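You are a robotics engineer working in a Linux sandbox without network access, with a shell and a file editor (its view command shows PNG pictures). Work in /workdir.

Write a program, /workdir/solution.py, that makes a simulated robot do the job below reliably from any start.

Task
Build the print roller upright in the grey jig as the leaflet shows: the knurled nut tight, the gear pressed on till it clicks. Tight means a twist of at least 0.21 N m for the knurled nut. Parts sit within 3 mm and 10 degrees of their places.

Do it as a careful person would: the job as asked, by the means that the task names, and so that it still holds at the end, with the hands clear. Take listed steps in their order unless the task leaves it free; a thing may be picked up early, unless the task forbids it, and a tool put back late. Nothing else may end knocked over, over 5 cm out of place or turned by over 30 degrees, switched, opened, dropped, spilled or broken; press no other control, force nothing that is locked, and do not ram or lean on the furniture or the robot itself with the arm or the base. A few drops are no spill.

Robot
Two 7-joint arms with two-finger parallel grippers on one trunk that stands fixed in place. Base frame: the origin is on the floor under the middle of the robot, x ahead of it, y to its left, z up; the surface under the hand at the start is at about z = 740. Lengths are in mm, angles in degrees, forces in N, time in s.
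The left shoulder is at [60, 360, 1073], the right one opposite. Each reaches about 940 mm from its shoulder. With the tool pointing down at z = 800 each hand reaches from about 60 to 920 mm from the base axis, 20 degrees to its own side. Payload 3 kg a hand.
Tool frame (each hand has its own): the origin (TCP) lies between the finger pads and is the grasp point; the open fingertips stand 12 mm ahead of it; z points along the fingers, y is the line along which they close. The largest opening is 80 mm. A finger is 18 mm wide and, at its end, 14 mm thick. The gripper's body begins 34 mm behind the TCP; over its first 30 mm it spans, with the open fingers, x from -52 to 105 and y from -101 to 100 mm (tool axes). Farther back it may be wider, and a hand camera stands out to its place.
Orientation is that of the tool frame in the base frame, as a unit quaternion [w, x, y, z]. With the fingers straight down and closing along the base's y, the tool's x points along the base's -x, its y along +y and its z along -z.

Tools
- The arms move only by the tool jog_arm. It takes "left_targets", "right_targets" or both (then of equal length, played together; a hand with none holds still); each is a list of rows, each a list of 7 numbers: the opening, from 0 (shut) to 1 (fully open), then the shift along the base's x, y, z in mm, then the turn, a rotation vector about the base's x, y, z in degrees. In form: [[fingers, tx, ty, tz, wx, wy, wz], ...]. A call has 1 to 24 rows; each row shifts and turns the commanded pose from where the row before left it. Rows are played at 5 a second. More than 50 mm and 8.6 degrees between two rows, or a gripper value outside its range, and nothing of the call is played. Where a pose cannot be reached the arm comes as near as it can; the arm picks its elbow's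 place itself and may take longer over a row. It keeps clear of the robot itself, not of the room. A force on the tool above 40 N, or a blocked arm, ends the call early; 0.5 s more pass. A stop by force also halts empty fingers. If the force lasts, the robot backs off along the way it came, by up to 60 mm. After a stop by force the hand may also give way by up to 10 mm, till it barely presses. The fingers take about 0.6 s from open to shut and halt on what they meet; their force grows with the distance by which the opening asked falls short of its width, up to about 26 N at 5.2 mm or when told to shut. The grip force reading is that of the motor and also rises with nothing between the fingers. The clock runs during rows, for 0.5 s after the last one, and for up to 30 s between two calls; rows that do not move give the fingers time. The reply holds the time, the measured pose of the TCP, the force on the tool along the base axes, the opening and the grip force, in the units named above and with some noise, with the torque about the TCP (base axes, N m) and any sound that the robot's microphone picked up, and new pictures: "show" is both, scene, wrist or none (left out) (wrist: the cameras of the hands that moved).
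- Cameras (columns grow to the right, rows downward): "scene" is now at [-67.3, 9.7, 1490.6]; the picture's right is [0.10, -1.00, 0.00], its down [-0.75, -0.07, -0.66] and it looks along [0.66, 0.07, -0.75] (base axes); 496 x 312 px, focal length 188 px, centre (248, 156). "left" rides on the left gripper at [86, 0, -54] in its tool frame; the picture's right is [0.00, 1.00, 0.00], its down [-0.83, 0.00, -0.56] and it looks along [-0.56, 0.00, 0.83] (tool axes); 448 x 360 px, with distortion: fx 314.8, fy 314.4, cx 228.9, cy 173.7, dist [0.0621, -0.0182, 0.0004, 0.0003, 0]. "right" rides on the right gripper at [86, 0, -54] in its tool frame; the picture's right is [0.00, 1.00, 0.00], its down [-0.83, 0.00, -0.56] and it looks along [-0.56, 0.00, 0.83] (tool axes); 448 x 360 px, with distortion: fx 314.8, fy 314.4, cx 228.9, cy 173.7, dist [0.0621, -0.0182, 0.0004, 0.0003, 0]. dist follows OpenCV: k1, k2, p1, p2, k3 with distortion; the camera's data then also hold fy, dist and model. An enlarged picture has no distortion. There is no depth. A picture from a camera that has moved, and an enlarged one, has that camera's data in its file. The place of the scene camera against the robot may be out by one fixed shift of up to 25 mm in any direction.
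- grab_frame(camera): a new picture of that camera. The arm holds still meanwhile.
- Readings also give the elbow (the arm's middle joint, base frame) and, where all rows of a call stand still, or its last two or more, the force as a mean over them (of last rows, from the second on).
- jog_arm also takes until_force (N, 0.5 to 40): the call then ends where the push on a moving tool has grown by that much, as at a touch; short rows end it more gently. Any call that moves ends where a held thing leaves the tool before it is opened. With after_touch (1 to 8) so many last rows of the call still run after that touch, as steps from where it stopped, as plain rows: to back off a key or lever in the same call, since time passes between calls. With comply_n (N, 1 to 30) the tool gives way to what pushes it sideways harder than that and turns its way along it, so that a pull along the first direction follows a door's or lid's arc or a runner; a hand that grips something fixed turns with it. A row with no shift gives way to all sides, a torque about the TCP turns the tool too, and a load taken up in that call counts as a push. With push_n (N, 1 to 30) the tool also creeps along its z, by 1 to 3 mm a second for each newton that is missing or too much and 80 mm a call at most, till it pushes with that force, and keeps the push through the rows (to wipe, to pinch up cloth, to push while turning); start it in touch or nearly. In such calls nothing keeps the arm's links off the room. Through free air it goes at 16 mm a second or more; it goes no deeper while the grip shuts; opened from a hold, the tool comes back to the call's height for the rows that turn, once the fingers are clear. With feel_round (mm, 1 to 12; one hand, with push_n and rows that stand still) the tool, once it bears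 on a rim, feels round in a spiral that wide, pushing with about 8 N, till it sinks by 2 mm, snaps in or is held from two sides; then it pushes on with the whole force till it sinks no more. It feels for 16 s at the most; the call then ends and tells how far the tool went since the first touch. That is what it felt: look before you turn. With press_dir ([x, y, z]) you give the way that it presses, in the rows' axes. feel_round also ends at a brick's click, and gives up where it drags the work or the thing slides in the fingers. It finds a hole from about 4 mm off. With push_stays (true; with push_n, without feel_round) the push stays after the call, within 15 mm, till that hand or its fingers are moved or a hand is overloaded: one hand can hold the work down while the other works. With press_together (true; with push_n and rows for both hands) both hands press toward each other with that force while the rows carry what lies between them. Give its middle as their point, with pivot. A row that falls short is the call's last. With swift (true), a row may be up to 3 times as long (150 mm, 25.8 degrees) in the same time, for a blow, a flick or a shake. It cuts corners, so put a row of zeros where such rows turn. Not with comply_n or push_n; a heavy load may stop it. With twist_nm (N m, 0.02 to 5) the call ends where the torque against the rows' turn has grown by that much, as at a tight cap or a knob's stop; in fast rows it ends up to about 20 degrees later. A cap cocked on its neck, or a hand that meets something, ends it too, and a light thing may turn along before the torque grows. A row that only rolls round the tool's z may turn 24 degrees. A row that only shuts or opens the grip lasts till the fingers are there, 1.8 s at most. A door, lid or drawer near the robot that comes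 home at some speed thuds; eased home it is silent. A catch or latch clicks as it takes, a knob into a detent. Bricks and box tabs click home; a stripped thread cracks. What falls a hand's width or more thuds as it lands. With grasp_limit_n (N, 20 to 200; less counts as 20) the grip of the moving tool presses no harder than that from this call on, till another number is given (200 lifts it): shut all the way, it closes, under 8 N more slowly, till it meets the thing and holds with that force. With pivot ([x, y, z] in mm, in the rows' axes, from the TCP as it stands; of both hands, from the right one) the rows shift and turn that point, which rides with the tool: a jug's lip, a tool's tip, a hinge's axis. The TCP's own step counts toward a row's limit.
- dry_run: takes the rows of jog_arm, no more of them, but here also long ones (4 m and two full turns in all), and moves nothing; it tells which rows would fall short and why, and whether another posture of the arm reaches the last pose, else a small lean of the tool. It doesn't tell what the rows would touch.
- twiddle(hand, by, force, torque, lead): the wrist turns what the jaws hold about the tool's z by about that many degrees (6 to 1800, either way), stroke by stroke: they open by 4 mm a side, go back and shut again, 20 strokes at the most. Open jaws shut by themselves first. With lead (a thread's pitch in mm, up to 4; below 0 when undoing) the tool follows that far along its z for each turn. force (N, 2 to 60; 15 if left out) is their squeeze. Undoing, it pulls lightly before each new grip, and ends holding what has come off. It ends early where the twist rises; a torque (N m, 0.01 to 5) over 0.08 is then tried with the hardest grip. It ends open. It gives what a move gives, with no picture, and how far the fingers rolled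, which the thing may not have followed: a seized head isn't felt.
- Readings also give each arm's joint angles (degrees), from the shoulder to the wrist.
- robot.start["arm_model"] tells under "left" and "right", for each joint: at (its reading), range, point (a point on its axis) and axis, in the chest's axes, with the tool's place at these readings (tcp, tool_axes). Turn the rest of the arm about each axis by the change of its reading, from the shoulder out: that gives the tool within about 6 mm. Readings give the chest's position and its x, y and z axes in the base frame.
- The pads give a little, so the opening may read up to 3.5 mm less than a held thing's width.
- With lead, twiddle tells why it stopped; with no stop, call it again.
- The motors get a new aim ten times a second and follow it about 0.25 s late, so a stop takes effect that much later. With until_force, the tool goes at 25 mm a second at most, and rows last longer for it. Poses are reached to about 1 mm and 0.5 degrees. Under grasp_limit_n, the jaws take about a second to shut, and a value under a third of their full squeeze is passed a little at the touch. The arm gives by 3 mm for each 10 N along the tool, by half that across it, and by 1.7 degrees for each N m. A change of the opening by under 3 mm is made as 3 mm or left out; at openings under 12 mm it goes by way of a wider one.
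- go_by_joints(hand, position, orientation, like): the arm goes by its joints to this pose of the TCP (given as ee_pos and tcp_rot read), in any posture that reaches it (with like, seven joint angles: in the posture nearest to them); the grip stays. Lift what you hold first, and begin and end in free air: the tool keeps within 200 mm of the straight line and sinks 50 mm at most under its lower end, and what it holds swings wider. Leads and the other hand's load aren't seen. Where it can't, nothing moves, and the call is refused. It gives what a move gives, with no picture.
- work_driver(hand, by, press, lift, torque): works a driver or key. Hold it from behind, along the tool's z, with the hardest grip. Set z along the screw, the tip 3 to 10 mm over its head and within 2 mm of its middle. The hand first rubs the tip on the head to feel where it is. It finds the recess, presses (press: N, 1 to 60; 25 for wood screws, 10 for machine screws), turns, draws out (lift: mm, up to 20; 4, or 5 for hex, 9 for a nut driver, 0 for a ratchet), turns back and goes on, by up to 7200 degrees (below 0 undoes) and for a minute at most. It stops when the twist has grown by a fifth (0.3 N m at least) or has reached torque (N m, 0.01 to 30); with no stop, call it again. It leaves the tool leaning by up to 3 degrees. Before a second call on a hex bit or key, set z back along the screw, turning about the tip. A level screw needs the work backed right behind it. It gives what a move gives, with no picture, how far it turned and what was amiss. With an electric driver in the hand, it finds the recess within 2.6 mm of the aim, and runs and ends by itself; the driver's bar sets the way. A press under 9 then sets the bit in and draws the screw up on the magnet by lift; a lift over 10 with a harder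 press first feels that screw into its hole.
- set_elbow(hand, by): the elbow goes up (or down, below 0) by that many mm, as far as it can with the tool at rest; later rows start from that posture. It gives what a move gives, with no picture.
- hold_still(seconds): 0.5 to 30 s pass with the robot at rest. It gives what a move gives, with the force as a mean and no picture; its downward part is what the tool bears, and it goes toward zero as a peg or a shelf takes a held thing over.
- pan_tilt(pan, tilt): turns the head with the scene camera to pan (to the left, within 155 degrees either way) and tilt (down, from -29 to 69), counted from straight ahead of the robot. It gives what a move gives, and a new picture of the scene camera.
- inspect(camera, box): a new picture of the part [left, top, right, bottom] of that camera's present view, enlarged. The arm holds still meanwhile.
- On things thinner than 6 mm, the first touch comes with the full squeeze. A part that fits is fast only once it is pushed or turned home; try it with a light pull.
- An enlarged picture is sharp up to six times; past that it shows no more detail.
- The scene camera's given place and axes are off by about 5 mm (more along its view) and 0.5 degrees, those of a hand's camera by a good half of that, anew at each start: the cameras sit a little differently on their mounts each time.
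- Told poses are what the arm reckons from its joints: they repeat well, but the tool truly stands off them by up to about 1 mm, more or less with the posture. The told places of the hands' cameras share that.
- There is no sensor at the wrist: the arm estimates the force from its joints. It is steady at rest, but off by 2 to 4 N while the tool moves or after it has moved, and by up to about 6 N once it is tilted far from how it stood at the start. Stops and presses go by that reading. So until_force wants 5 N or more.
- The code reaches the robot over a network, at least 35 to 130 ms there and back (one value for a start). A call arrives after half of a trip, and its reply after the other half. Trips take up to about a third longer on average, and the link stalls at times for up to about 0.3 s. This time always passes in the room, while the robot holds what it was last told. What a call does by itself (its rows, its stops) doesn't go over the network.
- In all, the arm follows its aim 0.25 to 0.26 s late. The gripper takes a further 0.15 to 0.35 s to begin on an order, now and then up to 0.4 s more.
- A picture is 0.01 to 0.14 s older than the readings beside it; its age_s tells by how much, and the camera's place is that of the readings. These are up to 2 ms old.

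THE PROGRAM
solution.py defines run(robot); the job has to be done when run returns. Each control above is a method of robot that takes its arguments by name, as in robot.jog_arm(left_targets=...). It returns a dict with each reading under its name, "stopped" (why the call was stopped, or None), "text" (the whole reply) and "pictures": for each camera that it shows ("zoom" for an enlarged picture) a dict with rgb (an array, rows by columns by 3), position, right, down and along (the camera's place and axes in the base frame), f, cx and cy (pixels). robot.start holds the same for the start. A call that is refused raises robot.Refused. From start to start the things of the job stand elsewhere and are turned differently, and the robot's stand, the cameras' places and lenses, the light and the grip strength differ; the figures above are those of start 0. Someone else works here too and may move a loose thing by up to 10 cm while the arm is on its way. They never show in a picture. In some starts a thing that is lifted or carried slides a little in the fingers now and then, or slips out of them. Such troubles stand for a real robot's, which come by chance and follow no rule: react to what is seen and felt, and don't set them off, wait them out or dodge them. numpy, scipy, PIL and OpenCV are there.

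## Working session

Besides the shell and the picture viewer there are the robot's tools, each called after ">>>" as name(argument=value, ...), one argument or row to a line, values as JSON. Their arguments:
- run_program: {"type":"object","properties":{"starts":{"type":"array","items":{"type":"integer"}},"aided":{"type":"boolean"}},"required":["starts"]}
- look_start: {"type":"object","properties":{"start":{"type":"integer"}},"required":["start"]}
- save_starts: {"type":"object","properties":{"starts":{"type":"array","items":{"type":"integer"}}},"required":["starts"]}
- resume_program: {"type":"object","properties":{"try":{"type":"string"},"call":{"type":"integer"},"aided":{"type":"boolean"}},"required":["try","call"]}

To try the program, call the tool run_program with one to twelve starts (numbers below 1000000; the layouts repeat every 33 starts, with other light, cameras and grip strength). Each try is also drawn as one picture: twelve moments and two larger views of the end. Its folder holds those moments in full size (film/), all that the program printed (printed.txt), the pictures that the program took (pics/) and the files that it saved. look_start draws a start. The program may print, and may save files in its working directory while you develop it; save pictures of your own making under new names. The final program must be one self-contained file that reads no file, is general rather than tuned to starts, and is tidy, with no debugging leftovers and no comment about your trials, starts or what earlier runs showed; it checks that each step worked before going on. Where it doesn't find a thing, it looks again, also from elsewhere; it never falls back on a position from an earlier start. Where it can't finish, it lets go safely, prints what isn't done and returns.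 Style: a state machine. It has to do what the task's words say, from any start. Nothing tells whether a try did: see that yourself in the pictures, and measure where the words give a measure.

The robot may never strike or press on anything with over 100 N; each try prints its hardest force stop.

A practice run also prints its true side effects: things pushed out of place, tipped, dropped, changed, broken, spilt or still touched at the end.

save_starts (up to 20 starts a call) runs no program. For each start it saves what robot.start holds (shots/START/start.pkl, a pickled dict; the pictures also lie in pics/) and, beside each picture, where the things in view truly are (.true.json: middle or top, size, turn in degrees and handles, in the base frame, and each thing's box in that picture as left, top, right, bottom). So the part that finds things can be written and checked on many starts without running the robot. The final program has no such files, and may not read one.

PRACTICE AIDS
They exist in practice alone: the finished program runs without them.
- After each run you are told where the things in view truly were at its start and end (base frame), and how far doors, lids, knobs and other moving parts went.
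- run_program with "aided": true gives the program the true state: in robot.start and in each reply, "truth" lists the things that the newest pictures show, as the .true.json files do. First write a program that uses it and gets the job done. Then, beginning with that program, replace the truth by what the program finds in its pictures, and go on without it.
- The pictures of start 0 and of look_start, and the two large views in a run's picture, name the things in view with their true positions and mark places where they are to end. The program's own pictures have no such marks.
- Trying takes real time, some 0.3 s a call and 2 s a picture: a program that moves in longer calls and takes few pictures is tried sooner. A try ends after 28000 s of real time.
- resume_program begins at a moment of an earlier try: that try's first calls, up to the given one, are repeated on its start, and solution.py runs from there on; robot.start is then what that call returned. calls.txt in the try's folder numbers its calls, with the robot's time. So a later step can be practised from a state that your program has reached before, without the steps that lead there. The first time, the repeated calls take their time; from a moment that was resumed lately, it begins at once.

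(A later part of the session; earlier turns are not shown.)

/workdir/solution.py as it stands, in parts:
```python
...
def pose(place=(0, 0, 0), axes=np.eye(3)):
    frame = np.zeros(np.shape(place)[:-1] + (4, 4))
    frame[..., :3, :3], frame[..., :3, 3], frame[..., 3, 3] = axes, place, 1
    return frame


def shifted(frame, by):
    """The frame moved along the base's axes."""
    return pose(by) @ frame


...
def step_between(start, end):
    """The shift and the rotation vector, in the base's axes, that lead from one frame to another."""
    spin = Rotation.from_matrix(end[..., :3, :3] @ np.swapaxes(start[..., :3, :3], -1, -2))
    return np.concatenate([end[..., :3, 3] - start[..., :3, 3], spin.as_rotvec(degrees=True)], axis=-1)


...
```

```bash
cd /workdir; grep -v "travel\|  feel\|grip" runs/030_start4/log.txt | cut -c1-210; echo; grep "spindle" runs/030_start24/log.txt;  grep -v "travel" runs/030_start24/log.txt | tail -14 | cut -c1-230
```

```text
23 38s survey [714.9 184.8 772.9] az0.1 up[ 0.   0.  57.3] [664.9 360.8 740. ] az1.2 up[ 0.   0.  57.3] [('bea', [490, 127]), ('blu', [607, 240]), ('knu', [609, 121]), ('gea', [483, 241]), ('whi', [833, 228]), 
30 69s socket [714.9 185.3 771.8] az0.1 up[ 0.   0.  57.3] 1.0 [ 83.3  -3.6 -54. ]
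30 69s choose 0 approach ('white spacer', 'left', False, -6.0, '[833.7 228.6 750.4] az0.0 up[  0.   -0.  -57.3]') 12 3.0
33 77s !! approach the white spacer isn't where it was
35 80s choose 0 approach ('white spacer', 'left', False, -6.0, '[808.2 140.6 753.1] az0.0 up[  0.   -0.  -57.3]') 12 3.0
38 86s   approach pick [807.9 140.8 748.6] az0.0 up[ 0.   0.  57.3] true [808.0, 141.0, 744.0] yaw 30.0 tilt 0
46 100s   load True 0.96 [ 0.3 -0.1  3.6] [ 551.  -105.   821.1] az-0.0 up[-0.   0.1 57.3] true [551.0, -105.0, 817.0] yaw 30.0 tilt 0
50 111s choose 0 approach ('spindle', 'left', True, -22.0, '[713.7 318.3 771.1] az-0.0 up[  0.   19.6 -53.8]') 12 1.7
53 116s   approach pick [713.1 320.2 768.6] az0.2 up[ 0.   0.  57.3] true [713.0, 320.0, 769.0] yaw 0.0 tilt 90
64 138s   spindle True [0.95, 0.75] [1.8 0.  0.3] [ 0.1 -0.2  0. ] [712.  184.9 882.3] az-178.7 up[-57.3  -0.   -0.6] true [713.0, 185.0, 882.0] yaw 0.0 tilt 0
72 151s   inspect 1 [715.8 185.7 776. ] az0.1 up[ 0.   0.  57.3] 0.77
72 151s choose 1 approach ('bearer disc', 'left', True, -0.1, '[502.6  21.  759.4] az72.3 up[ 11.2  35.1 -43.9]') 11 1.4
75 156s   approach pick [503.5  23.2 748.3] az-21.0 up[ 0.   0.  57.3] true [503.0, 23.0, 744.0] yaw -21.0 tilt 0
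84 172s   load True 0.93 [-4.3 -0.   7. ] [714.1 185.5 959.3] az89.8 up[-0.1  1.  57.3] true [714.0, 185.0, 955.0] yaw 0.0 tilt 0
93 187s   inspect 2 [714.9 185.6 786.7] az90.1 up[ 0.   0.  57.3] 1.0
93 187s choose 2 approach ('red ring', 'left', True, -0.1, '[731.9  52.1 755. ] az75.5 up[  9.2  35.7 -43.9]') 10 1.5
96 192s   approach pick [732.8  55.2 758.5] az-14.1 up[ 0.   0.  57.3] true [733.0, 55.0, 750.0] yaw -14.0 tilt 0
105 206s   load True 0.98 [ 5.7 -0.1 -2.1] [714.7 186.2 973.8] az89.8 up[ 1.7  0.2 57.3] true [715.0, 186.0, 963.0] yaw 0.0 tilt 0
114 221s   inspect 3 [715.5 185.4 805.5] az90.1 up[ 0.   0.  57.3] 1.0
114 221s choose 3 approach ('white spacer', 'left', True, -0.1, '[ 549.7 -106.9  758.2] az75.0 up[  9.5  35.6 -43.9]') 9 2.6
117 228s   approach pick [ 551.3 -105.4  748.9] az0.0 up[ 0.   0.  57.3] true [551.0, -106.0, 744.0] yaw 30.0 tilt 0
126 244s   load True 0.82 [-3.8 -0.1  7.8] [714.6 185.3 960.7] az90.2 up[-0.3 -0.4 57.3] true [715.0, 185.0, 956.0] yaw -45.0 tilt 0
135 260s   inspect 4 [715.  185.6 812.2] az90.1 up[ 0.   0.  57.3] 1.0
135 260s choose 4 approach ('blue ring', 'left', True, -0.5, '[647.   -4.  757.7] az51.6 up[ 22.9  28.9 -43.9]') 8 1.6
138 265s   approach pick [649.   -2.3 757.8] az-38.2 up[ 0.   0.  57.3] true [649.0, -2.0, 750.0] yaw -39.0 tilt 0
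147 280s   load True 0.97 [ 5.6 -0.  -1.7] [715.  184.1 973.6] az89.7 up[ 1.8  1.6 57.2] true [715.0, 184.0, 964.0] yaw 0.0 tilt 0
156 296s   inspect 5 [715.  185.7 835.7] az90.1 up[ 0.   0.  57.3] 0.9
156 296s choose 5 approach ('white spacer', 'left', True, -0.3, '[312.2 167.8 756.2] az60.0 up[ 18.4  31.9 -43.9]') 7 1.9
159 302s   approach pick [314.3 168.3 749. ] az0.0 up[ 0.   0.  57.3] true [314.0, 168.0, 744.0] yaw -22.0 tilt 0
168 318s   load True 0.9 [-2.8 -0.1  6.2] [714.9 185.5 960.8] az90.0 up[-0.5  0.1 57.3] true [715.0, 185.0, 957.0] yaw 8.0 tilt 0
177 333s   inspect 6 [714.7 185.6 841. ] az90.1 up[ 0.   0.  57.3] 1.0
177 333s choose 6 approach ('red ring', 'left', True, -0.4, '[384.4 181.3 755.7] az103.6 up[ -8.7  35.8 -43.9]') 6 1.0
181 339s   approach pick [383.7 183.1 758.7] az13.5 up[ 0.   0.  57.3] true [384.0, 183.0, 750.0] yaw 14.0 tilt 0
190 354s   load True 0.94 [ 5.3 -0.1 -2.6] [714.1 186.1 973.5] az89.9 up[ 1.4 -0.  57.3] true [714.0, 186.0, 963.0] yaw 0.0 tilt 0
199 369s   inspect 7 [715.5 185.1 864.1] az90.1 up[ 0.   0.  57.3] 0.9
199 369s choose 7 approach ('white spacer', 'left', True, -0.1, '[354.5 254.1 756.3] az75.0 up[  9.5  35.6 -43.9]') 5 1.0
203 375s   approach pick [355.2 256.  748.8] az0.0 up[ 0.   0.  57.3] true [355.0, 256.0, 744.0] yaw -36.0 tilt 0
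212 391s   load True 0.82 [-3.7  0.1  7.5] [715.3 185.6 961.4] az90.1 up[-0.6 -0.3 57.3] true [715.0, 185.0, 957.0] yaw -21.0 tilt 0
220 403s   inspect 8 [714.9 185.3 870. ] az90.1 up[ 0.   0.  57.3] 1.0
220 403s choose 8 approach ('blue ring', 'left', True, -3.0, '[605.2 241.4 751. ] az-23.2 up[ 33.9 -14.5 -43.9]') 4 0.8
224 412s   approach pick [607.1 242.8 758.5] az-22.7 up[ 0.   0.  57.3] true [607.0, 243.0, 750.0] yaw -23.0 tilt 0
234 434s   load True 0.94 [ 5.9 -0.  -1.5] [715.7 185.5 973.2] az89.6 up[ 2.2  1.8 57.2] true [716.0, 185.0, 963.0] yaw 0.0 tilt 0
242 445s   inspect 9 [715.1 186.3 892.4] az90.1 up[ 0.   0.  57.3] 0.98
242 445s choose 9 approach ('bearer disc', 'left', True, -0.2, '[488.6 125.3 756.4] az68.6 up[ 13.4  34.3 -43.9]') 3 1.0
245 450s   approach pick [489.8 127.4 747.8] az-21.1 up[ 0.   0.  57.3] true [489.0, 127.0, 744.0] yaw -21.0 tilt 0
254 465s   load True 0.93 [-4.3 -0.1  8.3] [715.  185.1 960.6] az90.0 up[-0.5  1.  57.3] true [715.0, 185.0, 956.0] yaw 0.0 tilt 0
262 474s   inspect 10 [714.5 185.8 899.6] az90.1 up[ 0.   0.  57.3] 0.98
262 474s choose 10 approach ('knurled nut', 'left', True, -0.0, '[609.7 126.5 751.3] az81.0 up[  0.   -0.  -57.3]') 2 0.8
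266 480s   approach pick [610.  125.3 750.7] az0.0 up[ 0.   0.  57.3] true [610.0, 125.0, 746.0] yaw 12.0 tilt 0
275 493s   load True 0.98 [-0.2 -0.   0.8] [715.9 185.2 964.5] az90.2 up[ 0.2  0.3 57.3] true [716.0, 186.0, 959.0] yaw 21.0 tilt 0
277 498s     jog_arm {'until_force': 8} {'stopped': 'stopped in row 10 (left hand): touch'} [715.5, 185.0, 920.0] [-0.3, 0.8, -0.6] [-0.01, 0.07, 0.01]
278 550s     twiddle {'hand': 'left', 'by': 720, 'force': 15, 'torque': 0.32, 'lead': 1.5} {'fingers rolled': '720.0', 'strokes': '6'} [714.6, 185.0, 918.3] [-1.6, 0.8, 0.8] [-0.12, -0.17, -0.04]
279 604s     twiddle {'hand': 'left', 'by': 720, 'force': 15, 'torque': 0.32, 'lead': 1.5} {'fingers rolled': '720.0', 'strokes': '6'} [713.3, 186.3, 917.5] [-0.5, 1.0, -0.8] [-0.12, -0.05, -0.02]
280 657s     twiddle {'hand': 'left', 'by': 720, 'force': 15, 'torque': 0.32, 'lead': 1.5} {'fingers rolled': '720.0', 'strokes': '6'} [712.4, 184.7, 916.1] [-0.5, -0.4, 1.0] [0.05, -0.08, 0.04]
281 719s     twiddle {'hand': 'left', 'by': 720, 'force': 15, 'torque': 0.32, 'lead': 1.5} {'fingers rolled': '720.0', 'strokes': '6'} [714.6, 185.4, 916.2] [-0.4, 1.4, -0.2] [-0.08, -0.1, -0.04]
282 780s     twiddle {'hand': 'left', 'by': 720, 'force': 15, 'torque': 0.32, 'lead': 1.5} {'fingers rolled': '720.0', 'strokes': '6'} [714.4, 185.5, 918.9] [0.5, 1.3, -0.9] [-0.09, 0.1, -0.05]
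283 822s     twiddle {'hand': 'left', 'by': 720, 'force': 15, 'torque': 0.32, 'lead': 1.5} {'stopped': 'the twist at the wrist rose to the torque asked for', 'fingers rolled': '286.0', 'strokes': '5'} [707.5, 1
284 840s     twiddle {'hand': 'left', 'by': 720, 'force': 15, 'torque': 0.32, 'lead': 1.5} {'stopped': 'the twist at the wrist rose to the torque asked for', 'fingers rolled': '42.0', 'strokes': '2'} [707.2, 18
290 846s   inspect 11 [715.3 185.3 911.9] az90.1 up[ 0.   0.  57.3] 0.69
290 846s choose 11 approach ('gear', 'left', True, -2.3, '[484.3 242.9 753.5] az84.8 up[  0.   -0.  -57.3]') 1 1.1
294 853s   approach pick [483.8 243.3 750.9] az3.7 up[ 0.   0.  57.3] true [484.0, 243.0, 745.0] yaw 20.0 tilt 0
303 869s   load True 0.92 [ 0.3 -0.   2.1] [715.  185.8 963.2] az90.2 up[ 0.  -0.1 57.3] true [715.0, 185.0, 958.0] yaw 16.0 tilt 0
311 883s     jog_arm {'until_force': 22} {'stopped': 'stopped in row 15 (left hand): touch', 'heard': 'snap'} [716.1, 185.3, 938.2] [-1.7, 0.3, 1.1] [-0.08, -0.21, -0.04]
318 890s   inspect 12 [715.2 185.3 926.2] az90.0 up[ 0.   0.  57.3] 0.99
318 890s choose 12 withdraw ('gear', 'left', True, -2.3, '[483.8 243.3 753.4] az84.7 up[  0.   -0.  -57.3]') 0 0.0

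30 71s choose 0 approach ('spindle', 'left', True, -20.5, '[762.1 419.  770.9] az0.3 up[ -0.1  19.6 -53.8]') 12 4.8
45 106s   spindle True [0.99, 0.85] [ 0.3  0.  -1.6] [ 1.2 -0.3  0.7] [762.4 284.8 884. ] az93.2 up[-57.3  -0.2  -0. ] true [763.0, 285.0, 883.0] yaw 0.0 tilt 0
191 355s     jog_arm {'until_force': 8} {'left hand out of reach, approached as far as the arm can': 'row 11 (row 11: joint 6 at its end (1 is at the shoulder); short by 5.0 mm and 0.0 degrees)'} [668.0, 347.8, 770.8] [0.4, -1.8, 
191 355s     feel 14.5 [668.  347.8 770.8]
193 359s choose 5 approach ('white spacer', 'left', True, -3.5, '[668.3 347.9 756.3] az0.0 up[ 36.8  -0.  -43.9]') 7 1.3
196 362s   approach pick [670.2 348.1 749.1] az0.0 up[ 0.   0.  57.3] true [671.0, 348.0, 744.0] yaw -22.0 tilt 0
199 368s     jog_arm {'until_force': 8} {'left hand out of reach, approached as far as the arm can': 'row 10 (row 10: joint 6 at its end (1 is at the shoulder); short by 5.0 mm and 0.0 degrees)'} [669.0, 348.8, 771.8] [0.3, -1.3, 
199 368s     feel 15.3 [669.  348.8 771.8]
201 371s choose 5 approach ('white spacer', 'left', True, -3.5, '[668.2 348.1 756.5] az0.0 up[ 36.8  -0.  -43.9]') 7 1.3
204 375s   approach pick [670.4 347.9 749. ] az0.0 up[ 0.   0.  57.3] true [671.0, 348.0, 744.0] yaw -22.0 tilt 0
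207 381s     jog_arm {'until_force': 8} {'left hand out of reach, approached as far as the arm can': 'row 11 (row 11: joint 6 at its end (1 is at the shoulder); short by 3.0 mm and 0.0 degrees)'} [668.4, 347.5, 768.1] [-0.1, -1.1,
207 381s     feel 11.6 [668.4 347.5 768.1]
209 384s choose 5 approach ('white spacer', 'left', True, -3.5, '[668.4 347.9 756.5] az0.0 up[ 36.8  -0.  -43.9]') 7 1.3
212 388s   approach pick [670.5 348.  749.1] az0.0 up[ 0.   0.  57.3] true [671.0, 348.0, 744.0] yaw -22.0 tilt 0
215 394s     jog_arm {'until_force': 8} {'left hand out of reach, approached as far as the arm can': 'row 11 (row 11: joint 6 at its end (1 is at the shoulder); short by 4.0 mm and 0.0 degrees)'} [668.5, 347.7, 766.7] [0.5, -0.8, 
215 394s     feel 10.1 [668.5 347.7 766.7]
```

View /workdir/runs/030_start4/film.png

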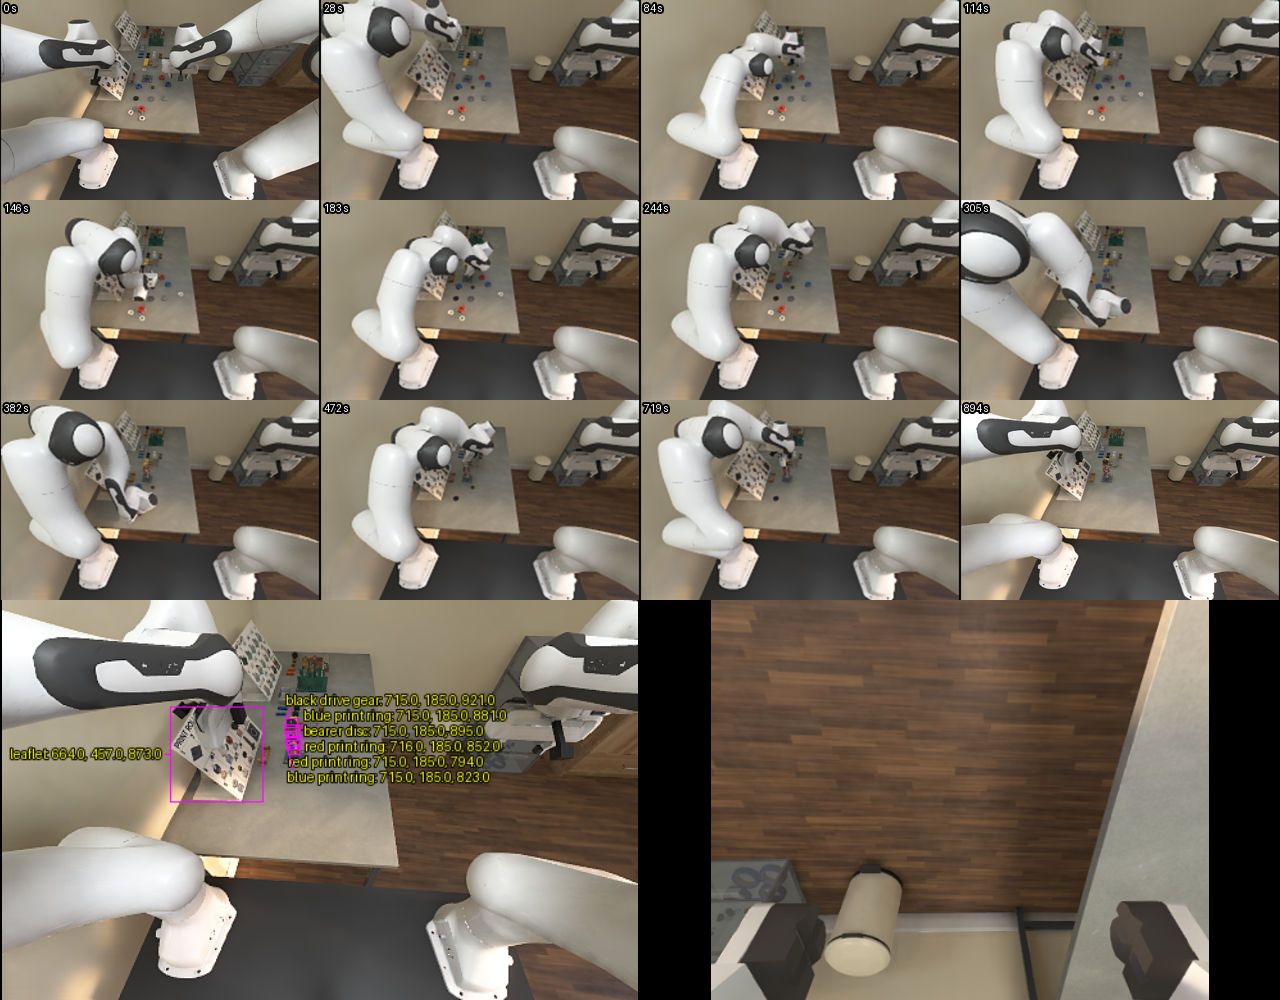

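```bash
cd /workdir; grep -A8 "^282" runs/030_start4/log.txt | cut -c1-330; grep "^27[3-4]" runs/030_start4/log.txt; sed -n 274,282p runs/030_start4/calls.txt | cut -c1-150; cat > dev/x2.py <<'E'

np.set_printoptions(precision=1, suppress=True, linewidth=200)
def run(robot):
    S=robot.start
    def tool(r):
        w,*xyz=r['left_tcp_rot']; return pose(r['left_ee_pos'],Rotation.from_quat([*xyz,w]).as_matrix())
    T0=tool(S); print(T0[:3,3],S['left_joint angles'])
    done=0
    for i in range(12):
        r=robot.twiddle(hand='left',by=360,force=15,torque=0.32,lead=1.5)
        done+=r['fingers rolled']
        print(r['time_s'],r['stopped'],r['fingers rolled'],r['strokes'],step_between(T0,tool(r)),r['left_width'],r['left_joint angles'])
        goal=shifted(T0,-Z*min(done/240,9))
        r=robot.jog_arm(left_targets=[[r['left_width']/80,*step_between(tool(r),goal)/20]]*20,show='wrist')
        print('    ',[(t['name'][:5],t['centre'],t['yaw'],t['tilt']) for t in r['truth'] if t['centre'][2]>890 or 'spindle' in t['name']])
E
cat src/*.py dev/x2.py > solution.py
```

```text
282 780s     twiddle {'hand': 'left', 'by': 720, 'force': 15, 'torque': 0.32, 'lead': 1.5} {'fingers rolled': '720.0', 'strokes': '6'} [714.4, 185.5, 918.9] [0.5, 1.3, -0.9] [-0.09, 0.1, -0.05]
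283 822s     twiddle {'hand': 'left', 'by': 720, 'force': 15, 'torque': 0.32, 'lead': 1.5} {'stopped': 'the twist at the wrist rose to the torque asked for', 'fingers rolled': '286.0', 'strokes': '5'} [707.5, 185.5, 920.4] [-1.3, 0.5, 0.8] [-0.02, -0.25, -0.14]
284 840s     twiddle {'hand': 'left', 'by': 720, 'force': 15, 'torque': 0.32, 'lead': 1.5} {'stopped': 'the twist at the wrist rose to the torque asked for', 'fingers rolled': '42.0', 'strokes': '2'} [707.2, 183.7, 918.1] [-1.5, -0.6, 1.3] [0.07, -0.12, -0.01]
287 844s     travel left 2 [715.1 165.1 966.7] [ 24  41   2  74 -36  85 -52] [0 0 1 0 0 0 0] 0.1
290 846s   inspect 11 [715.3 185.3 911.9] az90.1 up[ 0.   0.  57.3] 0.69
290 846s choose 11 approach ('gear', 'left', True, -2.3, '[484.3 242.9 753.5] az84.8 up[  0.   -0.  -57.3]') 1 1.1
292 852s     travel left 3 [484.5 242.  823. ] [ 10  12   4 148  -2  19 -77] [-2  0  2  0 -1  0  1] 0.2
294 853s   approach pick [483.8 243.3 750.9] az3.7 up[ 0.   0.  57.3] true [484.0, 243.0, 745.0] yaw 20.0 tilt 0
297 861s     feel 0.4 [483.9 243.4 753.1]
273 492s     travel left 3 [716.  184.8 966.1] [ 15  28   0  94   0  57 -75] [0 0 0 0 0 0 0] 0.1
274 493.4 s hold_still
275 493.5 s grab_frame
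276 494.8 s jog_arm
277 497.7 s jog_arm
278 550.1 s twiddle
279 603.5 s twiddle
280 657.1 s twiddle
281 719.3 s twiddle
282 780.2 s twiddle
```

>>> resume_program(
  try="030_start4",
  call=277,
  aided=true,
)

```text
start 4: the program ran to its end; ended at 921 s after 24 calls; force stops 0; side effects: none; picture: runs/031_start4/film.png
truly, at the start (base frame, mm): square spindle middle [713.0, 320.0, 769.0], turned 0.0 degrees; bearer disc middle [489.0, 127.0, 744.0], turned 69.0 degrees; red print ring middle [384.0, 183.0, 750.0], turned -166.0 degrees; white spacer middle [314.0, 168.0, 744.0], turned 158.0 degrees; blue print ring middle [607.0, 243.0, 750.0], turned -23.0 degrees; white spacer middle [355.0, 256.0, 744.0], turned -36.0 degrees; red print ring middle [733.0, 55.0, 750.0], turned -104.0 degrees; white spacer middle [833.0, 230.0, 744.0], turned 29.0 degrees; blue print ring middle [649.0, -2.0, 750.0], turned -39.0 degrees; bearer disc middle [503.0, 23.0, 744.0], turned -111.0 degrees; knurled nut middle [610.0, 125.0, 746.0], turned 102.0 degrees; black drive gear middle [484.0, 243.0, 745.0], turned 110.0 degrees; leaflet middle [664.0, 457.0, 873.0], turned 1.0 degrees
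truly, at the end (base frame, mm): square spindle middle [715.0, 185.0, 840.0], turned -4.0 degrees; bearer disc middle [715.0, 185.0, 895.0], turned 81.0 degrees; red print ring middle [715.0, 185.0, 852.0], turned 173.0 degrees; blue print ring middle [715.0, 185.0, 881.0], turned 82.0 degrees; red print ring middle [715.0, 185.0, 794.0], turned -95.0 degrees; blue print ring middle [715.0, 185.0, 823.0], turned -6.0 degrees; bearer disc middle [715.0, 185.0, 780.0], turned -94.0 degrees; knurled nut middle [715.0, 185.0, 905.0], turned 58.0 degrees; black drive gear middle [484.0, 243.0, 745.0], turned 110.0 degrees; feed table middle [937.0, 133.0, 757.0], turned 0.0 degrees; leaflet middle [664.0, 457.0, 873.0], turned 1.0 degrees; tall white bearing middle [1037.0, 156.0, 759.0], turned -1.0 degrees
, 0), ('beare', [715.0, 185.0, 894.0], 86.0, 0), ('knurl', [715.0, 185.0, 911.0], 108.0, 0)]
596.6 None 360.0 4 [-1.  -0.2 -4.4  0.4  0.6  0. ] 47.9 [3.2, 33.2, 13.9, 95.6, -9.9, 53.1, -69.4]
     [('squar', [715.0, 185.0, 840.0], -4.0, 0), ('beare', [715.0, 185.0, 894.0], 86.0, 0), ('knurl', [715.0, 185.0, 909.0], 107.0, 0)]
631.6 None 360.0 4 [-0.1  0.8 -5.9  0.   0.   0. ] 47.7 [1.8, 33.4, 15.3, 96.0, -10.6, 52.2, -69.1]
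     [('squar', [715.0, 185.0, 840.0], -4.0, 0), ('beare', [715.0, 185.0, 894.0], 86.0, 0), ('knurl', [715.0, 185.0, 908.0], 106.0, 0)]
666.6 None 360.0 4 [-0.9  0.4 -6.7  0.2  0.8 -0.3] 47.7 [1.2, 33.9, 16.2, 95.3, -11.0, 53.4, -69.2]
     [('squar', [715.0, 185.0, 840.0], -4.0, 0), ('beare', [715.0, 185.0, 895.0], 86.0, 0), ('knurl', [715.0, 185.0, 906.0], 105.0, 0)]
702.0 None 360.0 4 [-0.5  0.6 -7.6 -0.3  0.6  0. ] 47.7 [0.6, 33.9, 16.7, 95.6, -11.1, 52.8, -68.9]
     [('squar', [715.0, 185.0, 840.0], -4.0, 0), ('beare', [715.0, 185.0, 895.0], 85.0, 0), ('knurl', [715.0, 185.0, 905.0], 105.0, 0)]
720.7 the twist at the wrist rose to the torque asked for 22.0 2 [ -0.7   0.5  -8.6  -0.2   0.  -35.1] 47.7 [-4.5, 34.7, 22.7, 96.1, -15.9, 52.5, -101.1]
     [('squar', [715.0, 185.0, 840.0], -4.0, 0), ('beare', [715.0, 185.0, 895.0], 84.0, 0), ('knurl', [715.0, 185.0, 905.0], 71.0, 0)]
759.5 None 360.0 4 [-0.5 -0.3 -8.3  0.6 -0.1  0.2] 47.3 [0.9, 33.7, 16.5, 96.0, -12.2, 52.2, -67.8]
     [('squar', [715.0, 185.0, 840.0], -4.0, 0), ('beare', [715.0, 185.0, 895.0], 83.0, 0), ('knurl', [715.0, 185.0, 905.0], 67.0, 0)]
799.9 None 360.0 4 [-0.9  0.5 -8.  -0.1  0.6  0.6] 48.5 [0.4, 33.9, 16.9, 95.6, -11.5, 52.8, -68.0]
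     [('squar', [715.0, 185.0, 840.0], -4.0, 0), ('beare', [715.0, 185.0, 895.0], 82.0, 0), ('knurl', [715.0, 185.0, 905.0], 65.0, 0)]
838.2 None 360.0 4 [-0.8  0.5 -7.8 -0.2 -0.2  0.6] 48.6 [0.3, 33.6, 17.0, 96.3, -11.8, 51.8, -67.8]
     [('squar', [715.0, 185.0, 840.0], -4.0, 0), ('beare', [715.0, 185.0, 895.0], 82.0, 0), ('knurl', [715.0, 185.0, 905.0], 62.0, 0)]
876.9 None 360.0 4 [-0.5 -0.6 -8.7  0.1 -0.1  0.6] 48.6 [0.6, 33.8, 16.8, 96.1, -12.1, 52.0, -67.5]
     [('squar', [715.0, 185.0, 840.0], -4.0, 0), ('beare', [715.0, 185.0, 895.0], 82.0, 0), ('knurl', [715.0, 185.0, 905.0], 59.0, 0)]
915.9 None 360.0 4 [-0.7 -0.3 -8.2  0.2 -0.4  0.6] 48.6 [0.6, 33.5, 16.8, 96.5, -12.2, 51.6, -67.3]
     [('squar', [715.0, 185.0, 840.0], -4.0, 0), ('beare', [715.0, 185.0, 895.0], 81.0, 0), ('knurl', [715.0, 185.0, 905.0], 58.0, 0)]
```

```bash
cd /workdir; head -8 runs/031_start4/printed.txt | cut -c1-250; cat > dev/x2.py <<'E'

np.set_printoptions(precision=2, suppress=True, linewidth=200)
def run(robot):
    S=robot.start; f=open('log.txt','w')
    def tool(r):
        w,*xyz=r['left_tcp_rot']; return pose(r['left_ee_pos'],Rotation.from_quat([*xyz,w]).as_matrix())
    T0=tool(S)
    def rep(tag,r):
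        print(tag,r['stopped'],r.get('heard'),step_between(T0,tool(r))[5].round(1),r['left_width'],r['left_grasp_force'],r['left_contact_force'],r['left_wrist_torque'],[(t['name'][:5],t['centre'][2],t['yaw']) for t in r['truth'] if t['centre'][2]>890 or 'spindle' in t['name']],file=f,flush=True)
    def j(o,w,n=3): return robot.jog_arm(left_targets=[[o,0,0,0,0,0,w]]+[[o,0,0,0,0,0,0]]*n,show='wrist')
    for w in (20,20,-3,-3,3,3,-3): rep(f'free {w}',j(0.6,w))
    rep('grip',j(0,0,6))
    for i in range(24): rep('turn',j(0,-4))
    for i in range(4): rep('back',j(0,2))
    rep('open',j(0.6,0))
E
cat src/*.py dev/x2.py > solution.py
```

```text
[715.5 185.  919.8] [15.1, 31.9, -0.1, 96.0, 0.0, 52.1, -75.3]
526.9 None 360.0 4 [-0.5  0.  -1.  -0.3 -0.6 -0.3] 48.1 [8.4, 31.8, 7.6, 96.9, -5.0, 51.0, -72.6]
     [('squar', [715.0, 185.0, 840.0], -4.0, 0), ('beare', [715.0, 185.0, 894.0], 86.0, 0), ('knurl', [715.0, 185.0, 912.0], 109.0, 0)]
561.6 None 360.0 4 [-0.6  0.2 -3.  -0.  -0.2 -0.1] 48.1 [5.0, 32.6, 11.6, 96.2, -8.1, 52.1, -70.6]
     [('squar', [715.0, 185.0, 840.0], -4.0, 0), ('beare', [715.0, 185.0, 894.0], 86.0, 0), ('knurl', [715.0, 185.0, 911.0], 108.0, 0)]
596.6 None 360.0 4 [-1.  -0.2 -4.4  0.4  0.6  0. ] 47.9 [3.2, 33.2, 13.9, 95.6, -9.9, 53.1, -69.4]
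     [('squar', [715.0, 185.0, 840.0], -4.0, 0), ('beare', [715.0, 185.0, 894.0], 86.0, 0), ('knurl', [715.0, 185.0, 909.0], 107.0, 0)]
631.6 None 360.0 4 [-0.1  0.8 -5.9  0.   0.   0. ] 47.7 [1.8, 33.4, 15.3, 96.0, -10.6, 52.2, -69.1]
```

```bash
cd /workdir; sed -n '276,292p' runs/031_start4/calls.txt; tail -3 runs/031_start4/calls.txt
```

```text
276 494.8 s jog_arm
277 497.7 s jog_arm
278 526.9 s twiddle
279 531.5 s jog_arm
280 561.6 s twiddle
281 566.2 s jog_arm
282 596.6 s twiddle
283 601.2 s jog_arm
284 631.6 s twiddle
285 636.2 s jog_arm
286 666.6 s twiddle
287 671.2 s jog_arm
288 702.0 s twiddle
289 706.5 s jog_arm
290 720.7 s twiddle
291 725.3 s jog_arm
292 759.5 s twiddle
299 881.5 s jog_arm
300 915.9 s twiddle
301 920.5 s jog_arm
```

>>> resume_program(
  try="031_start4",
  call=289,
  aided=true,
)

```text
start 4: the program ran to its end; ended at 760 s after 37 calls; force stops 0; side effects: pr end0 is still touched; picture: runs/032_start4/film.png
truly, at the start (base frame, mm): square spindle middle [713.0, 320.0, 769.0], turned 0.0 degrees; bearer disc middle [489.0, 127.0, 744.0], turned 69.0 degrees; red print ring middle [384.0, 183.0, 750.0], turned -166.0 degrees; white spacer middle [314.0, 168.0, 744.0], turned 158.0 degrees; blue print ring middle [607.0, 243.0, 750.0], turned -23.0 degrees; white spacer middle [355.0, 256.0, 744.0], turned -36.0 degrees; red print ring middle [733.0, 55.0, 750.0], turned -104.0 degrees; white spacer middle [833.0, 230.0, 744.0], turned 29.0 degrees; blue print ring middle [649.0, -2.0, 750.0], turned -39.0 degrees; bearer disc middle [503.0, 23.0, 744.0], turned -111.0 degrees; knurled nut middle [610.0, 125.0, 746.0], turned 102.0 degrees; black drive gear middle [484.0, 243.0, 745.0], turned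 110.0 degrees; leaflet middle [664.0, 457.0, 873.0], turned 1.0 degrees
truly, at the end (base frame, mm): square spindle middle [715.0, 185.0, 840.0], turned 3.0 degrees; bearer disc middle [715.0, 185.0, 895.0], turned 89.0 degrees; red print ring middle [715.0, 185.0, 852.0], turned -179.0 degrees; blue print ring middle [715.0, 185.0, 881.0], turned 89.0 degrees; red print ring middle [715.0, 185.0, 794.0], turned -87.0 degrees; blue print ring middle [715.0, 185.0, 823.0], turned 2.0 degrees; bearer disc middle [715.0, 185.0, 780.0], turned -87.0 degrees; knurled nut middle [715.0, 185.0, 904.0], turned 51.0 degrees; black drive gear middle [484.0, 243.0, 745.0], turned 110.0 degrees; feed table middle [937.0, 133.0, 757.0], turned 0.0 degrees; leaflet middle [664.0, 457.0, 873.0], turned 1.0 degrees
```

```bash
cd /workdir; cat runs/032_start4/log.txt
```

```text
free 20 None None 20.1 47.7 0.2 [-0.9, 0.1, 4.1] [-0.06, -0.09, -0.08] [('squar', 840.0, 1.0), ('beare', 895.0, 91.0), ('knurl', 905.0, 110.0)]
free 20 None None 40.4 47.7 0.1 [-0.7, -0.1, 4.2] [0.12, -0.24, 0.02] [('squar', 840.0, 4.0), ('beare', 895.0, 94.0), ('knurl', 905.0, 113.0)]
free -3 None None 37.2 47.7 0.0 [-1.3, 0.2, 4.0] [-0.11, -0.25, -0.02] [('squar', 840.0, 3.0), ('beare', 895.0, 93.0), ('knurl', 905.0, 112.0)]
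free -3 None None 34.4 47.7 0.1 [-1.5, 0.0, 3.2] [-0.08, -0.22, -0.1] [('squar', 840.0, 2.0), ('beare', 895.0, 92.0), ('knurl', 905.0, 111.0)]
free 3 None None 37.2 47.7 0.1 [-2.2, 0.9, 2.7] [-0.11, -0.21, -0.06] [('squar', 840.0, 2.0), ('beare', 895.0, 93.0), ('knurl', 905.0, 111.0)]
free 3 None None 40.3 47.7 0.4 [-2.0, 1.3, 3.5] [-0.05, -0.13, -0.01] [('squar', 840.0, 3.0), ('beare', 895.0, 93.0), ('knurl', 905.0, 112.0)]
free -3 None None 37.1 47.7 0.0 [-1.7, 0.4, 4.0] [-0.02, -0.19, -0.02] [('squar', 840.0, 2.0), ('beare', 895.0, 93.0), ('knurl', 905.0, 111.0)]
grip None None 37.2 30.6 33.6 [-2.9, 0.7, 3.7] [0.05, -0.2, -0.1] [('squar', 840.0, 2.0), ('beare', 895.0, 93.0), ('knurl', 905.0, 111.0)]
turn None None 33.1 30.6 33.0 [-1.7, 1.6, 4.2] [-0.15, -0.23, -0.13] [('squar', 840.0, -2.0), ('beare', 895.0, 89.0), ('knurl', 905.0, 107.0)]
turn None None 29.3 30.6 32.5 [-0.8, -0.3, 3.8] [0.04, -0.06, 0.06] [('squar', 840.0, -4.0), ('beare', 895.0, 86.0), ('knurl', 905.0, 103.0)]
turn None None 25.0 30.6 33.4 [-2.2, 0.8, 3.0] [0.14, -0.25, 0.09] [('squar', 840.0, -4.0), ('beare', 895.0, 86.0), ('knurl', 905.0, 99.0)]
turn None None 21.4 30.6 33.0 [-2.0, 0.7, 2.9] [-0.14, -0.16, 0.02] [('squar', 840.0, -4.0), ('beare', 895.0, 85.0), ('knurl', 905.0, 95.0)]
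turn None None 17.4 30.6 32.7 [-1.8, -0.2, 2.8] [0.06, -0.16, 0.12] [('squar', 840.0, -4.0), ('beare', 895.0, 85.0), ('knurl', 905.0, 91.0)]
turn None None 13.2 30.6 32.8 [-1.4, 0.3, 2.6] [0.0, -0.13, -0.09] [('squar', 840.0, -4.0), ('beare', 895.0, 84.0), ('knurl', 905.0, 87.0)]
turn None None 9.3 30.6 33.4 [-1.6, 0.1, 3.2] [-0.12, -0.14, 0.01] [('squar', 840.0, -4.0), ('beare', 895.0, 84.0), ('knurl', 905.0, 83.0)]
turn None None 5.4 30.6 33.2 [-2.4, -0.2, 1.9] [0.06, -0.23, 0.1] [('squar', 840.0, -4.0), ('beare', 895.0, 83.0), ('knurl', 905.0, 79.0)]
turn None None 1.3 30.6 32.6 [-1.5, 0.9, 4.8] [-0.04, -0.04, 0.15] [('squar', 840.0, -4.0), ('beare', 895.0, 83.0), ('knurl', 905.0, 76.0)]
turn None None -2.4 30.6 33.5 [-1.7, 1.4, 4.6] [-0.12, -0.11, 0.09] [('squar', 840.0, -4.0), ('beare', 895.0, 82.0), ('knurl', 905.0, 72.0)]
turn None None -6.5 30.6 33.0 [-1.9, 0.4, 3.1] [0.06, -0.17, 0.16] [('squar', 840.0, -4.0), ('beare', 895.0, 82.0), ('knurl', 905.0, 68.0)]
turn None None -10.5 30.6 33.4 [-1.6, 0.9, 2.6] [-0.04, -0.21, 0.11] [('squar', 840.0, -4.0), ('beare', 895.0, 82.0), ('knurl', 905.0, 64.0)]
turn None None -14.4 30.6 33.1 [-2.0, 0.4, 3.0] [-0.17, -0.18, 0.2] [('squar', 840.0, -4.0), ('beare', 895.0, 81.0), ('knurl', 905.0, 61.0)]
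turn None None -18.2 30.6 33.1 [-1.5, 1.0, 2.7] [-0.06, -0.25, 0.29] [('squar', 840.0, -4.0), ('beare', 895.0, 81.0), ('knurl', 905.0, 57.0)]
turn None None -22.3 30.6 32.8 [-1.8, 1.0, 2.6] [-0.22, -0.23, 0.34] [('squar', 840.0, -4.0), ('beare', 895.0, 80.0), ('knurl', 905.0, 54.0)]
turn None None -26.3 30.6 33.3 [-2.5, 2.5, 4.0] [-0.21, -0.14, 0.29] [('squar', 840.0, -5.0), ('beare', 895.0, 80.0), ('knurl', 905.0, 50.0)]
turn None None -30.2 30.6 32.8 [-3.4, 1.4, 5.9] [-0.24, -0.1, 0.41] [('squar', 840.0, -5.0), ('beare', 895.0, 80.0), ('knurl', 905.0, 47.0)]
turn None None -34.1 30.8 32.5 [-0.9, 0.8, 1.6] [-0.14, -0.1, 0.3] [('squar', 840.0, -5.0), ('beare', 895.0, 80.0), ('knurl', 905.0, 44.0)]
turn None None -38.1 31.0 33.3 [-0.6, 2.5, 2.5] [-0.2, -0.09, 0.41] [('squar', 840.0, -5.0), ('beare', 895.0, 80.0), ('knurl', 905.0, 43.0)]
turn None None -42.0 31.2 32.7 [-1.0, 1.1, 2.9] [-0.09, -0.13, 0.35] [('squar', 840.0, -4.0), ('beare', 895.0, 80.0), ('knurl', 905.0, 42.0)]
turn None None -46.1 31.4 33.6 [-0.2, 0.0, 3.5] [0.0, 0.0, 0.18] [('squar', 840.0, -4.0), ('beare', 895.0, 80.0), ('knurl', 905.0, 42.0)]
turn None None -50.4 31.4 33.1 [-1.2, 1.5, 3.5] [-0.12, -0.07, 0.14] [('squar', 840.0, -4.0), ('beare', 895.0, 80.0), ('knurl', 905.0, 42.0)]
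turn None None -54.7 31.2 32.9 [-2.6, 1.7, 8.7] [-0.12, 0.0, 0.07] [('squar', 840.0, -4.0), ('beare', 895.0, 81.0), ('knurl', 905.0, 43.0)]
turn None None -58.8 30.8 32.9 [-0.5, 1.1, 4.2] [-0.13, -0.15, 0.08] [('squar', 840.0, -4.0), ('beare', 895.0, 81.0), ('knurl', 905.0, 43.0)]
back None None -57.0 30.6 32.8 [-0.8, 0.9, 4.3] [-0.1, 0.0, 0.03] [('squar', 840.0, -2.0), ('beare', 895.0, 83.0), ('knurl', 905.0, 45.0)]
back None None -54.9 30.6 33.2 [-1.6, 0.7, 3.7] [0.06, -0.18, -0.05] [('squar', 840.0, -1.0), ('beare', 895.0, 85.0), ('knurl', 905.0, 47.0)]
back None None -52.8 30.6 33.2 [-2.1, 0.4, 3.5] [0.08, -0.15, -0.01] [('squar', 840.0, 1.0), ('beare', 895.0, 87.0), ('knurl', 905.0, 49.0)]
back None None -50.9 30.6 33.3 [-1.2, 0.7, 3.3] [-0.08, -0.25, 0.0] [('squar', 840.0, 3.0), ('beare', 895.0, 89.0), ('knurl', 905.0, 51.0)]
open None None -50.9 47.7 0.0 [-2.0, -0.5, 3.5] [-0.03, -0.26, -0.02] [('squar', 840.0, 3.0), ('beare', 895.0, 89.0), ('knurl', 904.0, 51.0)]
```

```bash
cd /workdir; cat > dev/x2.py <<'E'

np.set_printoptions(precision=2, suppress=True, linewidth=200)
def run(robot):
    S=robot.start; f=open('log.txt','w')
    def tool(r):
        w,*xyz=r['left_tcp_rot']; return pose(r['left_ee_pos'],Rotation.from_quat([*xyz,w]).as_matrix())
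    T0=tool(S)
    def rep(tag,r):
        q=np.array([robot.hold_still(seconds=0.5)['left_wrist_torque'][2] for _ in range(8)])
        print(tag,step_between(T0,tool(r))[5].round(1),r['left_width'],r['left_wrist_torque'][2],q,q.mean().round(2),[robot.hold_still(seconds=3)['left_wrist_torque'][2] for _ in range(2)],[t['yaw'] for t in r['truth'] if t['centre'][2]>890 or 'spindle' in t['name']],file=f,flush=True)
    def j(o,w,n=1): return robot.jog_arm(left_targets=[[o,0,0,0,0,0,w]]+[[o,0,0,0,0,0,0]]*n,show='wrist')
    robot.jog_arm(left_targets=[[0.6,0,0,2.2,0,0,0]])
    for w in (-3,3): rep(f'free {w}',j(0.6,w))
    r=robot.twiddle(hand='left',by=360,force=15,torque=0.15,lead=1.5); print(r['text'],file=f)
    rep('after',j(0.6,0))
    r=robot.twiddle(hand='left',by=360,force=15,torque=0.15,lead=1.5); print(r['stopped'],r['fingers rolled'],r['strokes'],file=f)
    rep('after',j(0.6,0))
    rep('grip',j(0,0,6))
    for i in range(10): rep('turn',j(0,-5))
    rep('back',j(0,7))
    rep('open',j(0.6,0,4))
E
cat src/*.py dev/x2.py > solution.py
```

```text
(no output)
```

>>> resume_program(
  try="031_start4",
  call=289,
  aided=true,
)

```text
start 4: the program ran to its end; ended at 1025 s after 190 calls; force stops 0; side effects: none; picture: runs/033_start4/film.png
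truly, at the start (base frame, mm): square spindle middle [713.0, 320.0, 769.0], turned 0.0 degrees; bearer disc middle [489.0, 127.0, 744.0], turned 69.0 degrees; red print ring middle [384.0, 183.0, 750.0], turned -166.0 degrees; white spacer middle [314.0, 168.0, 744.0], turned 158.0 degrees; blue print ring middle [607.0, 243.0, 750.0], turned -23.0 degrees; white spacer middle [355.0, 256.0, 744.0], turned -36.0 degrees; red print ring middle [733.0, 55.0, 750.0], turned -104.0 degrees; white spacer middle [833.0, 230.0, 744.0], turned 29.0 degrees; blue print ring middle [649.0, -2.0, 750.0], turned -39.0 degrees; bearer disc middle [503.0, 23.0, 744.0], turned -111.0 degrees; knurled nut middle [610.0, 125.0, 746.0], turned 102.0 degrees; black drive gear middle [484.0, 243.0, 745.0], turned 110.0 degrees; leaflet middle [664.0, 457.0, 873.0], turned 1.0 degrees
truly, at the end (base frame, mm): square spindle middle [715.0, 185.0, 840.0], turned 0.0 degrees; bearer disc middle [715.0, 185.0, 895.0], turned 85.0 degrees; red print ring middle [715.0, 185.0, 852.0], turned 177.0 degrees; blue print ring middle [715.0, 185.0, 881.0], turned 86.0 degrees; red print ring middle [715.0, 185.0, 794.0], turned -91.0 degrees; blue print ring middle [715.0, 185.0, 823.0], turned -2.0 degrees; bearer disc middle [715.0, 185.0, 780.0], turned -91.0 degrees; knurled nut middle [715.0, 185.0, 905.0], turned 63.0 degrees; black drive gear middle [484.0, 243.0, 745.0], turned 110.0 degrees; feed table middle [937.0, 133.0, 757.0], turned 0.0 degrees; leaflet middle [664.0, 457.0, 873.0], turned 1.0 degrees
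```

```bash
cd /workdir; cat runs/033_start4/log.txt | grep -v "^right\|^chest\|^head"
```

```text
free -3 -2.9 47.7 -0.13 [-0.13 -0.13 -0.14 -0.11 -0.12 -0.12 -0.11 -0.12] -0.12 [-0.12, -0.12] [-4.0, 85.0, 105.0]
free 3 0.2 47.7 0.05 [0.05 0.05 0.06 0.04 0.06 0.06 0.06 0.07] 0.06 [0.06, 0.05] [-4.0, 85.0, 105.0]
time_s: 755.0
left_ee_pos: [715.4, 185.9, 912.8]
left_tcp_rot: [0.0, 0.814, 0.581, -0.001]
left_contact_force: [-0.5, -0.3, 0.3]
left_mean force: [-0.44, -0.18, 0.26]
left_wrist_torque: [-0.04, 0.06, -0.03]
left_width: 47.7
left_grasp_force: 0.0
left_joint angles: [-2.1, 34.1, 19.8, 96.1, -13.7, 52.2, -85.9]
left_elbow: [302.1, 341.1, 1291.0]
fingers rolled: 2.0
strokes: 2
stopped: the twist at the wrist rose to the torque asked for
after -18.6 47.7 -0.03 [-0.02 -0.03 -0.03 -0.03 -0.01 -0.03 -0.03 -0.03] -0.03 [-0.03, -0.02] [-1.0, 87.0, 86.0]
the twist at the wrist rose to the torque asked for 2.0 2
after -29.8 47.7 -0.04 [-0.05 -0.05 -0.05 -0.05 -0.05 -0.06 -0.06 -0.05] -0.05 [-0.05, -0.04] [-2.0, 86.0, 75.0]
grip -29.8 30.6 -0.05 [-0.06 -0.05 -0.06 -0.05 -0.07 -0.06 -0.07 -0.07] -0.06 [-0.05, -0.06] [-2.0, 86.0, 75.0]
turn -34.4 30.6 0.14 [0.06 0.04 0.03 0.04 0.02 0.02 0.01 0.01] 0.03 [0.01, -0.01] [-4.0, 83.0, 71.0]
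turn -39.4 30.6 0.34 [0.22 0.22 0.19 0.2  0.18 0.15 0.16 0.14] 0.18 [0.12, 0.12] [-4.0, 82.0, 67.0]
turn -44.4 30.8 0.26 [0.17 0.12 0.11 0.09 0.09 0.07 0.07 0.06] 0.1 [0.03, 0.03] [-4.0, 81.0, 64.0]
turn -49.3 31.2 0.2 [0.13 0.11 0.1  0.09 0.08 0.08 0.08 0.07] 0.09 [0.05, 0.04] [-4.0, 81.0, 62.0]
turn -54.4 31.4 0.11 [0.05 0.04 0.03 0.03 0.02 0.02 0.02 0.01] 0.03 [0.0, -0.01] [-4.0, 81.0, 62.0]
turn -59.5 31.4 0.05 [0.05 0.04 0.04 0.02 0.03 0.02 0.02 0.02] 0.03 [0.02, 0.01] [-4.0, 81.0, 61.0]
turn -64.5 31.2 -0.08 [-0.09 -0.09 -0.09 -0.1  -0.11 -0.1  -0.09 -0.11] -0.1 [-0.1, -0.1] [-4.0, 81.0, 61.0]
turn -69.9 30.8 -0.06 [-0.05 -0.05 -0.03 -0.02 -0.02 -0.03 -0.03 -0.03] -0.03 [-0.02, -0.04] [-4.0, 82.0, 61.0]
turn -74.4 30.6 0.19 [0.13 0.11 0.11 0.1  0.11 0.1  0.1  0.09] 0.11 [0.1, 0.08] [-4.0, 81.0, 61.0]
turn -79.2 30.8 0.41 [0.33 0.32 0.31 0.28 0.27 0.28 0.27 0.26] 0.29 [0.25, 0.24] [-4.0, 81.0, 60.0]
back -72.7 30.6 -0.03 [-0.05 -0.06 -0.06 -0.05 -0.05 -0.06 -0.06 -0.06] -0.06 [-0.06, -0.05] [0.0, 85.0, 64.0]
open -72.8 47.7 -0.06 [-0.06 -0.06 -0.06 -0.05 -0.06 -0.06 -0.06 -0.06] -0.06 [-0.05, -0.07] [0.0, 85.0, 63.0]
```

```bash
cd /workdir; cat > dev/x2.py <<'E'

np.set_printoptions(precision=2, suppress=True, linewidth=200)
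def run(robot):
    S=robot.start; f=open('log.txt','w')
    def tool(r):
        w,*xyz=r['left_tcp_rot']; return pose(r['left_ee_pos'],Rotation.from_quat([*xyz,w]).as_matrix())
    T0=tool(S)
    def rep(tag,r):
        print(tag,(r['stopped'] or '')[:90],r.get('heard'),step_between(T0,tool(r))[5].round(1),r['left_width'],r['left_wrist_torque'][2],[t['yaw'] for t in r['truth'] if t['centre'][2]>890 or 'spindle' in t['name']],file=f,flush=True)
    def j(o,w,n=1): return robot.jog_arm(left_targets=[[o,0,0,0,0,0,w]]+[[o,0,0,0,0,0,0]]*n,show='wrist')
    robot.jog_arm(left_targets=[[0.6,0,0,2.2,0,0,0]])
    rep('grip',j(0,0,6))
    for tw in (0.15,0.15,0.2,0.2,0.25,0.25,0.3,0.3,0.35,0.35,0.4,0.4,0.45,0.45,0.5,0.6):
        rep(f'turn {tw}',robot.jog_arm(left_targets=[[0,0,0,0,0,0,-2]]*24,twist_nm=tw,show='wrist'))
        j(0.5,0,3); rep('    regrip',j(0,0,6))
    rep('back',j(0,7))
    rep('open',j(0.6,0,4))
E
cat src/*.py dev/x2.py > solution.py
```

```text
(no output)
```

>>> resume_program(
  try="031_start4",
  call=289,
  aided=true,
)

```text
start 4: the program ran to its end; ended at 814 s after 52 calls; force stops 0; side effects: none; picture: runs/034_start4/film.png
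truly, at the start (base frame, mm): square spindle middle [713.0, 320.0, 769.0], turned 0.0 degrees; bearer disc middle [489.0, 127.0, 744.0], turned 69.0 degrees; red print ring middle [384.0, 183.0, 750.0], turned -166.0 degrees; white spacer middle [314.0, 168.0, 744.0], turned 158.0 degrees; blue print ring middle [607.0, 243.0, 750.0], turned -23.0 degrees; white spacer middle [355.0, 256.0, 744.0], turned -36.0 degrees; red print ring middle [733.0, 55.0, 750.0], turned -104.0 degrees; white spacer middle [833.0, 230.0, 744.0], turned 29.0 degrees; blue print ring middle [649.0, -2.0, 750.0], turned -39.0 degrees; bearer disc middle [503.0, 23.0, 744.0], turned -111.0 degrees; knurled nut middle [610.0, 125.0, 746.0], turned 102.0 degrees; black drive gear middle [484.0, 243.0, 745.0], turned 110.0 degrees; leaflet middle [664.0, 457.0, 873.0], turned 1.0 degrees
truly, at the end (base frame, mm): square spindle middle [715.0, 185.0, 840.0], turned 3.0 degrees; bearer disc middle [715.0, 185.0, 895.0], turned 88.0 degrees; red print ring middle [715.0, 185.0, 852.0], turned -180.0 degrees; blue print ring middle [715.0, 185.0, 881.0], turned 89.0 degrees; red print ring middle [715.0, 185.0, 794.0], turned -88.0 degrees; blue print ring middle [715.0, 185.0, 823.0], turned 1.0 degrees; bearer disc middle [715.0, 185.0, 780.0], turned -88.0 degrees; knurled nut middle [715.0, 185.0, 905.0], turned 69.0 degrees; black drive gear middle [484.0, 243.0, 745.0], turned 110.0 degrees; feed table middle [937.0, 133.0, 757.0], turned 0.0 degrees; leaflet middle [664.0, 457.0, 873.0], turned 1.0 degrees
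```

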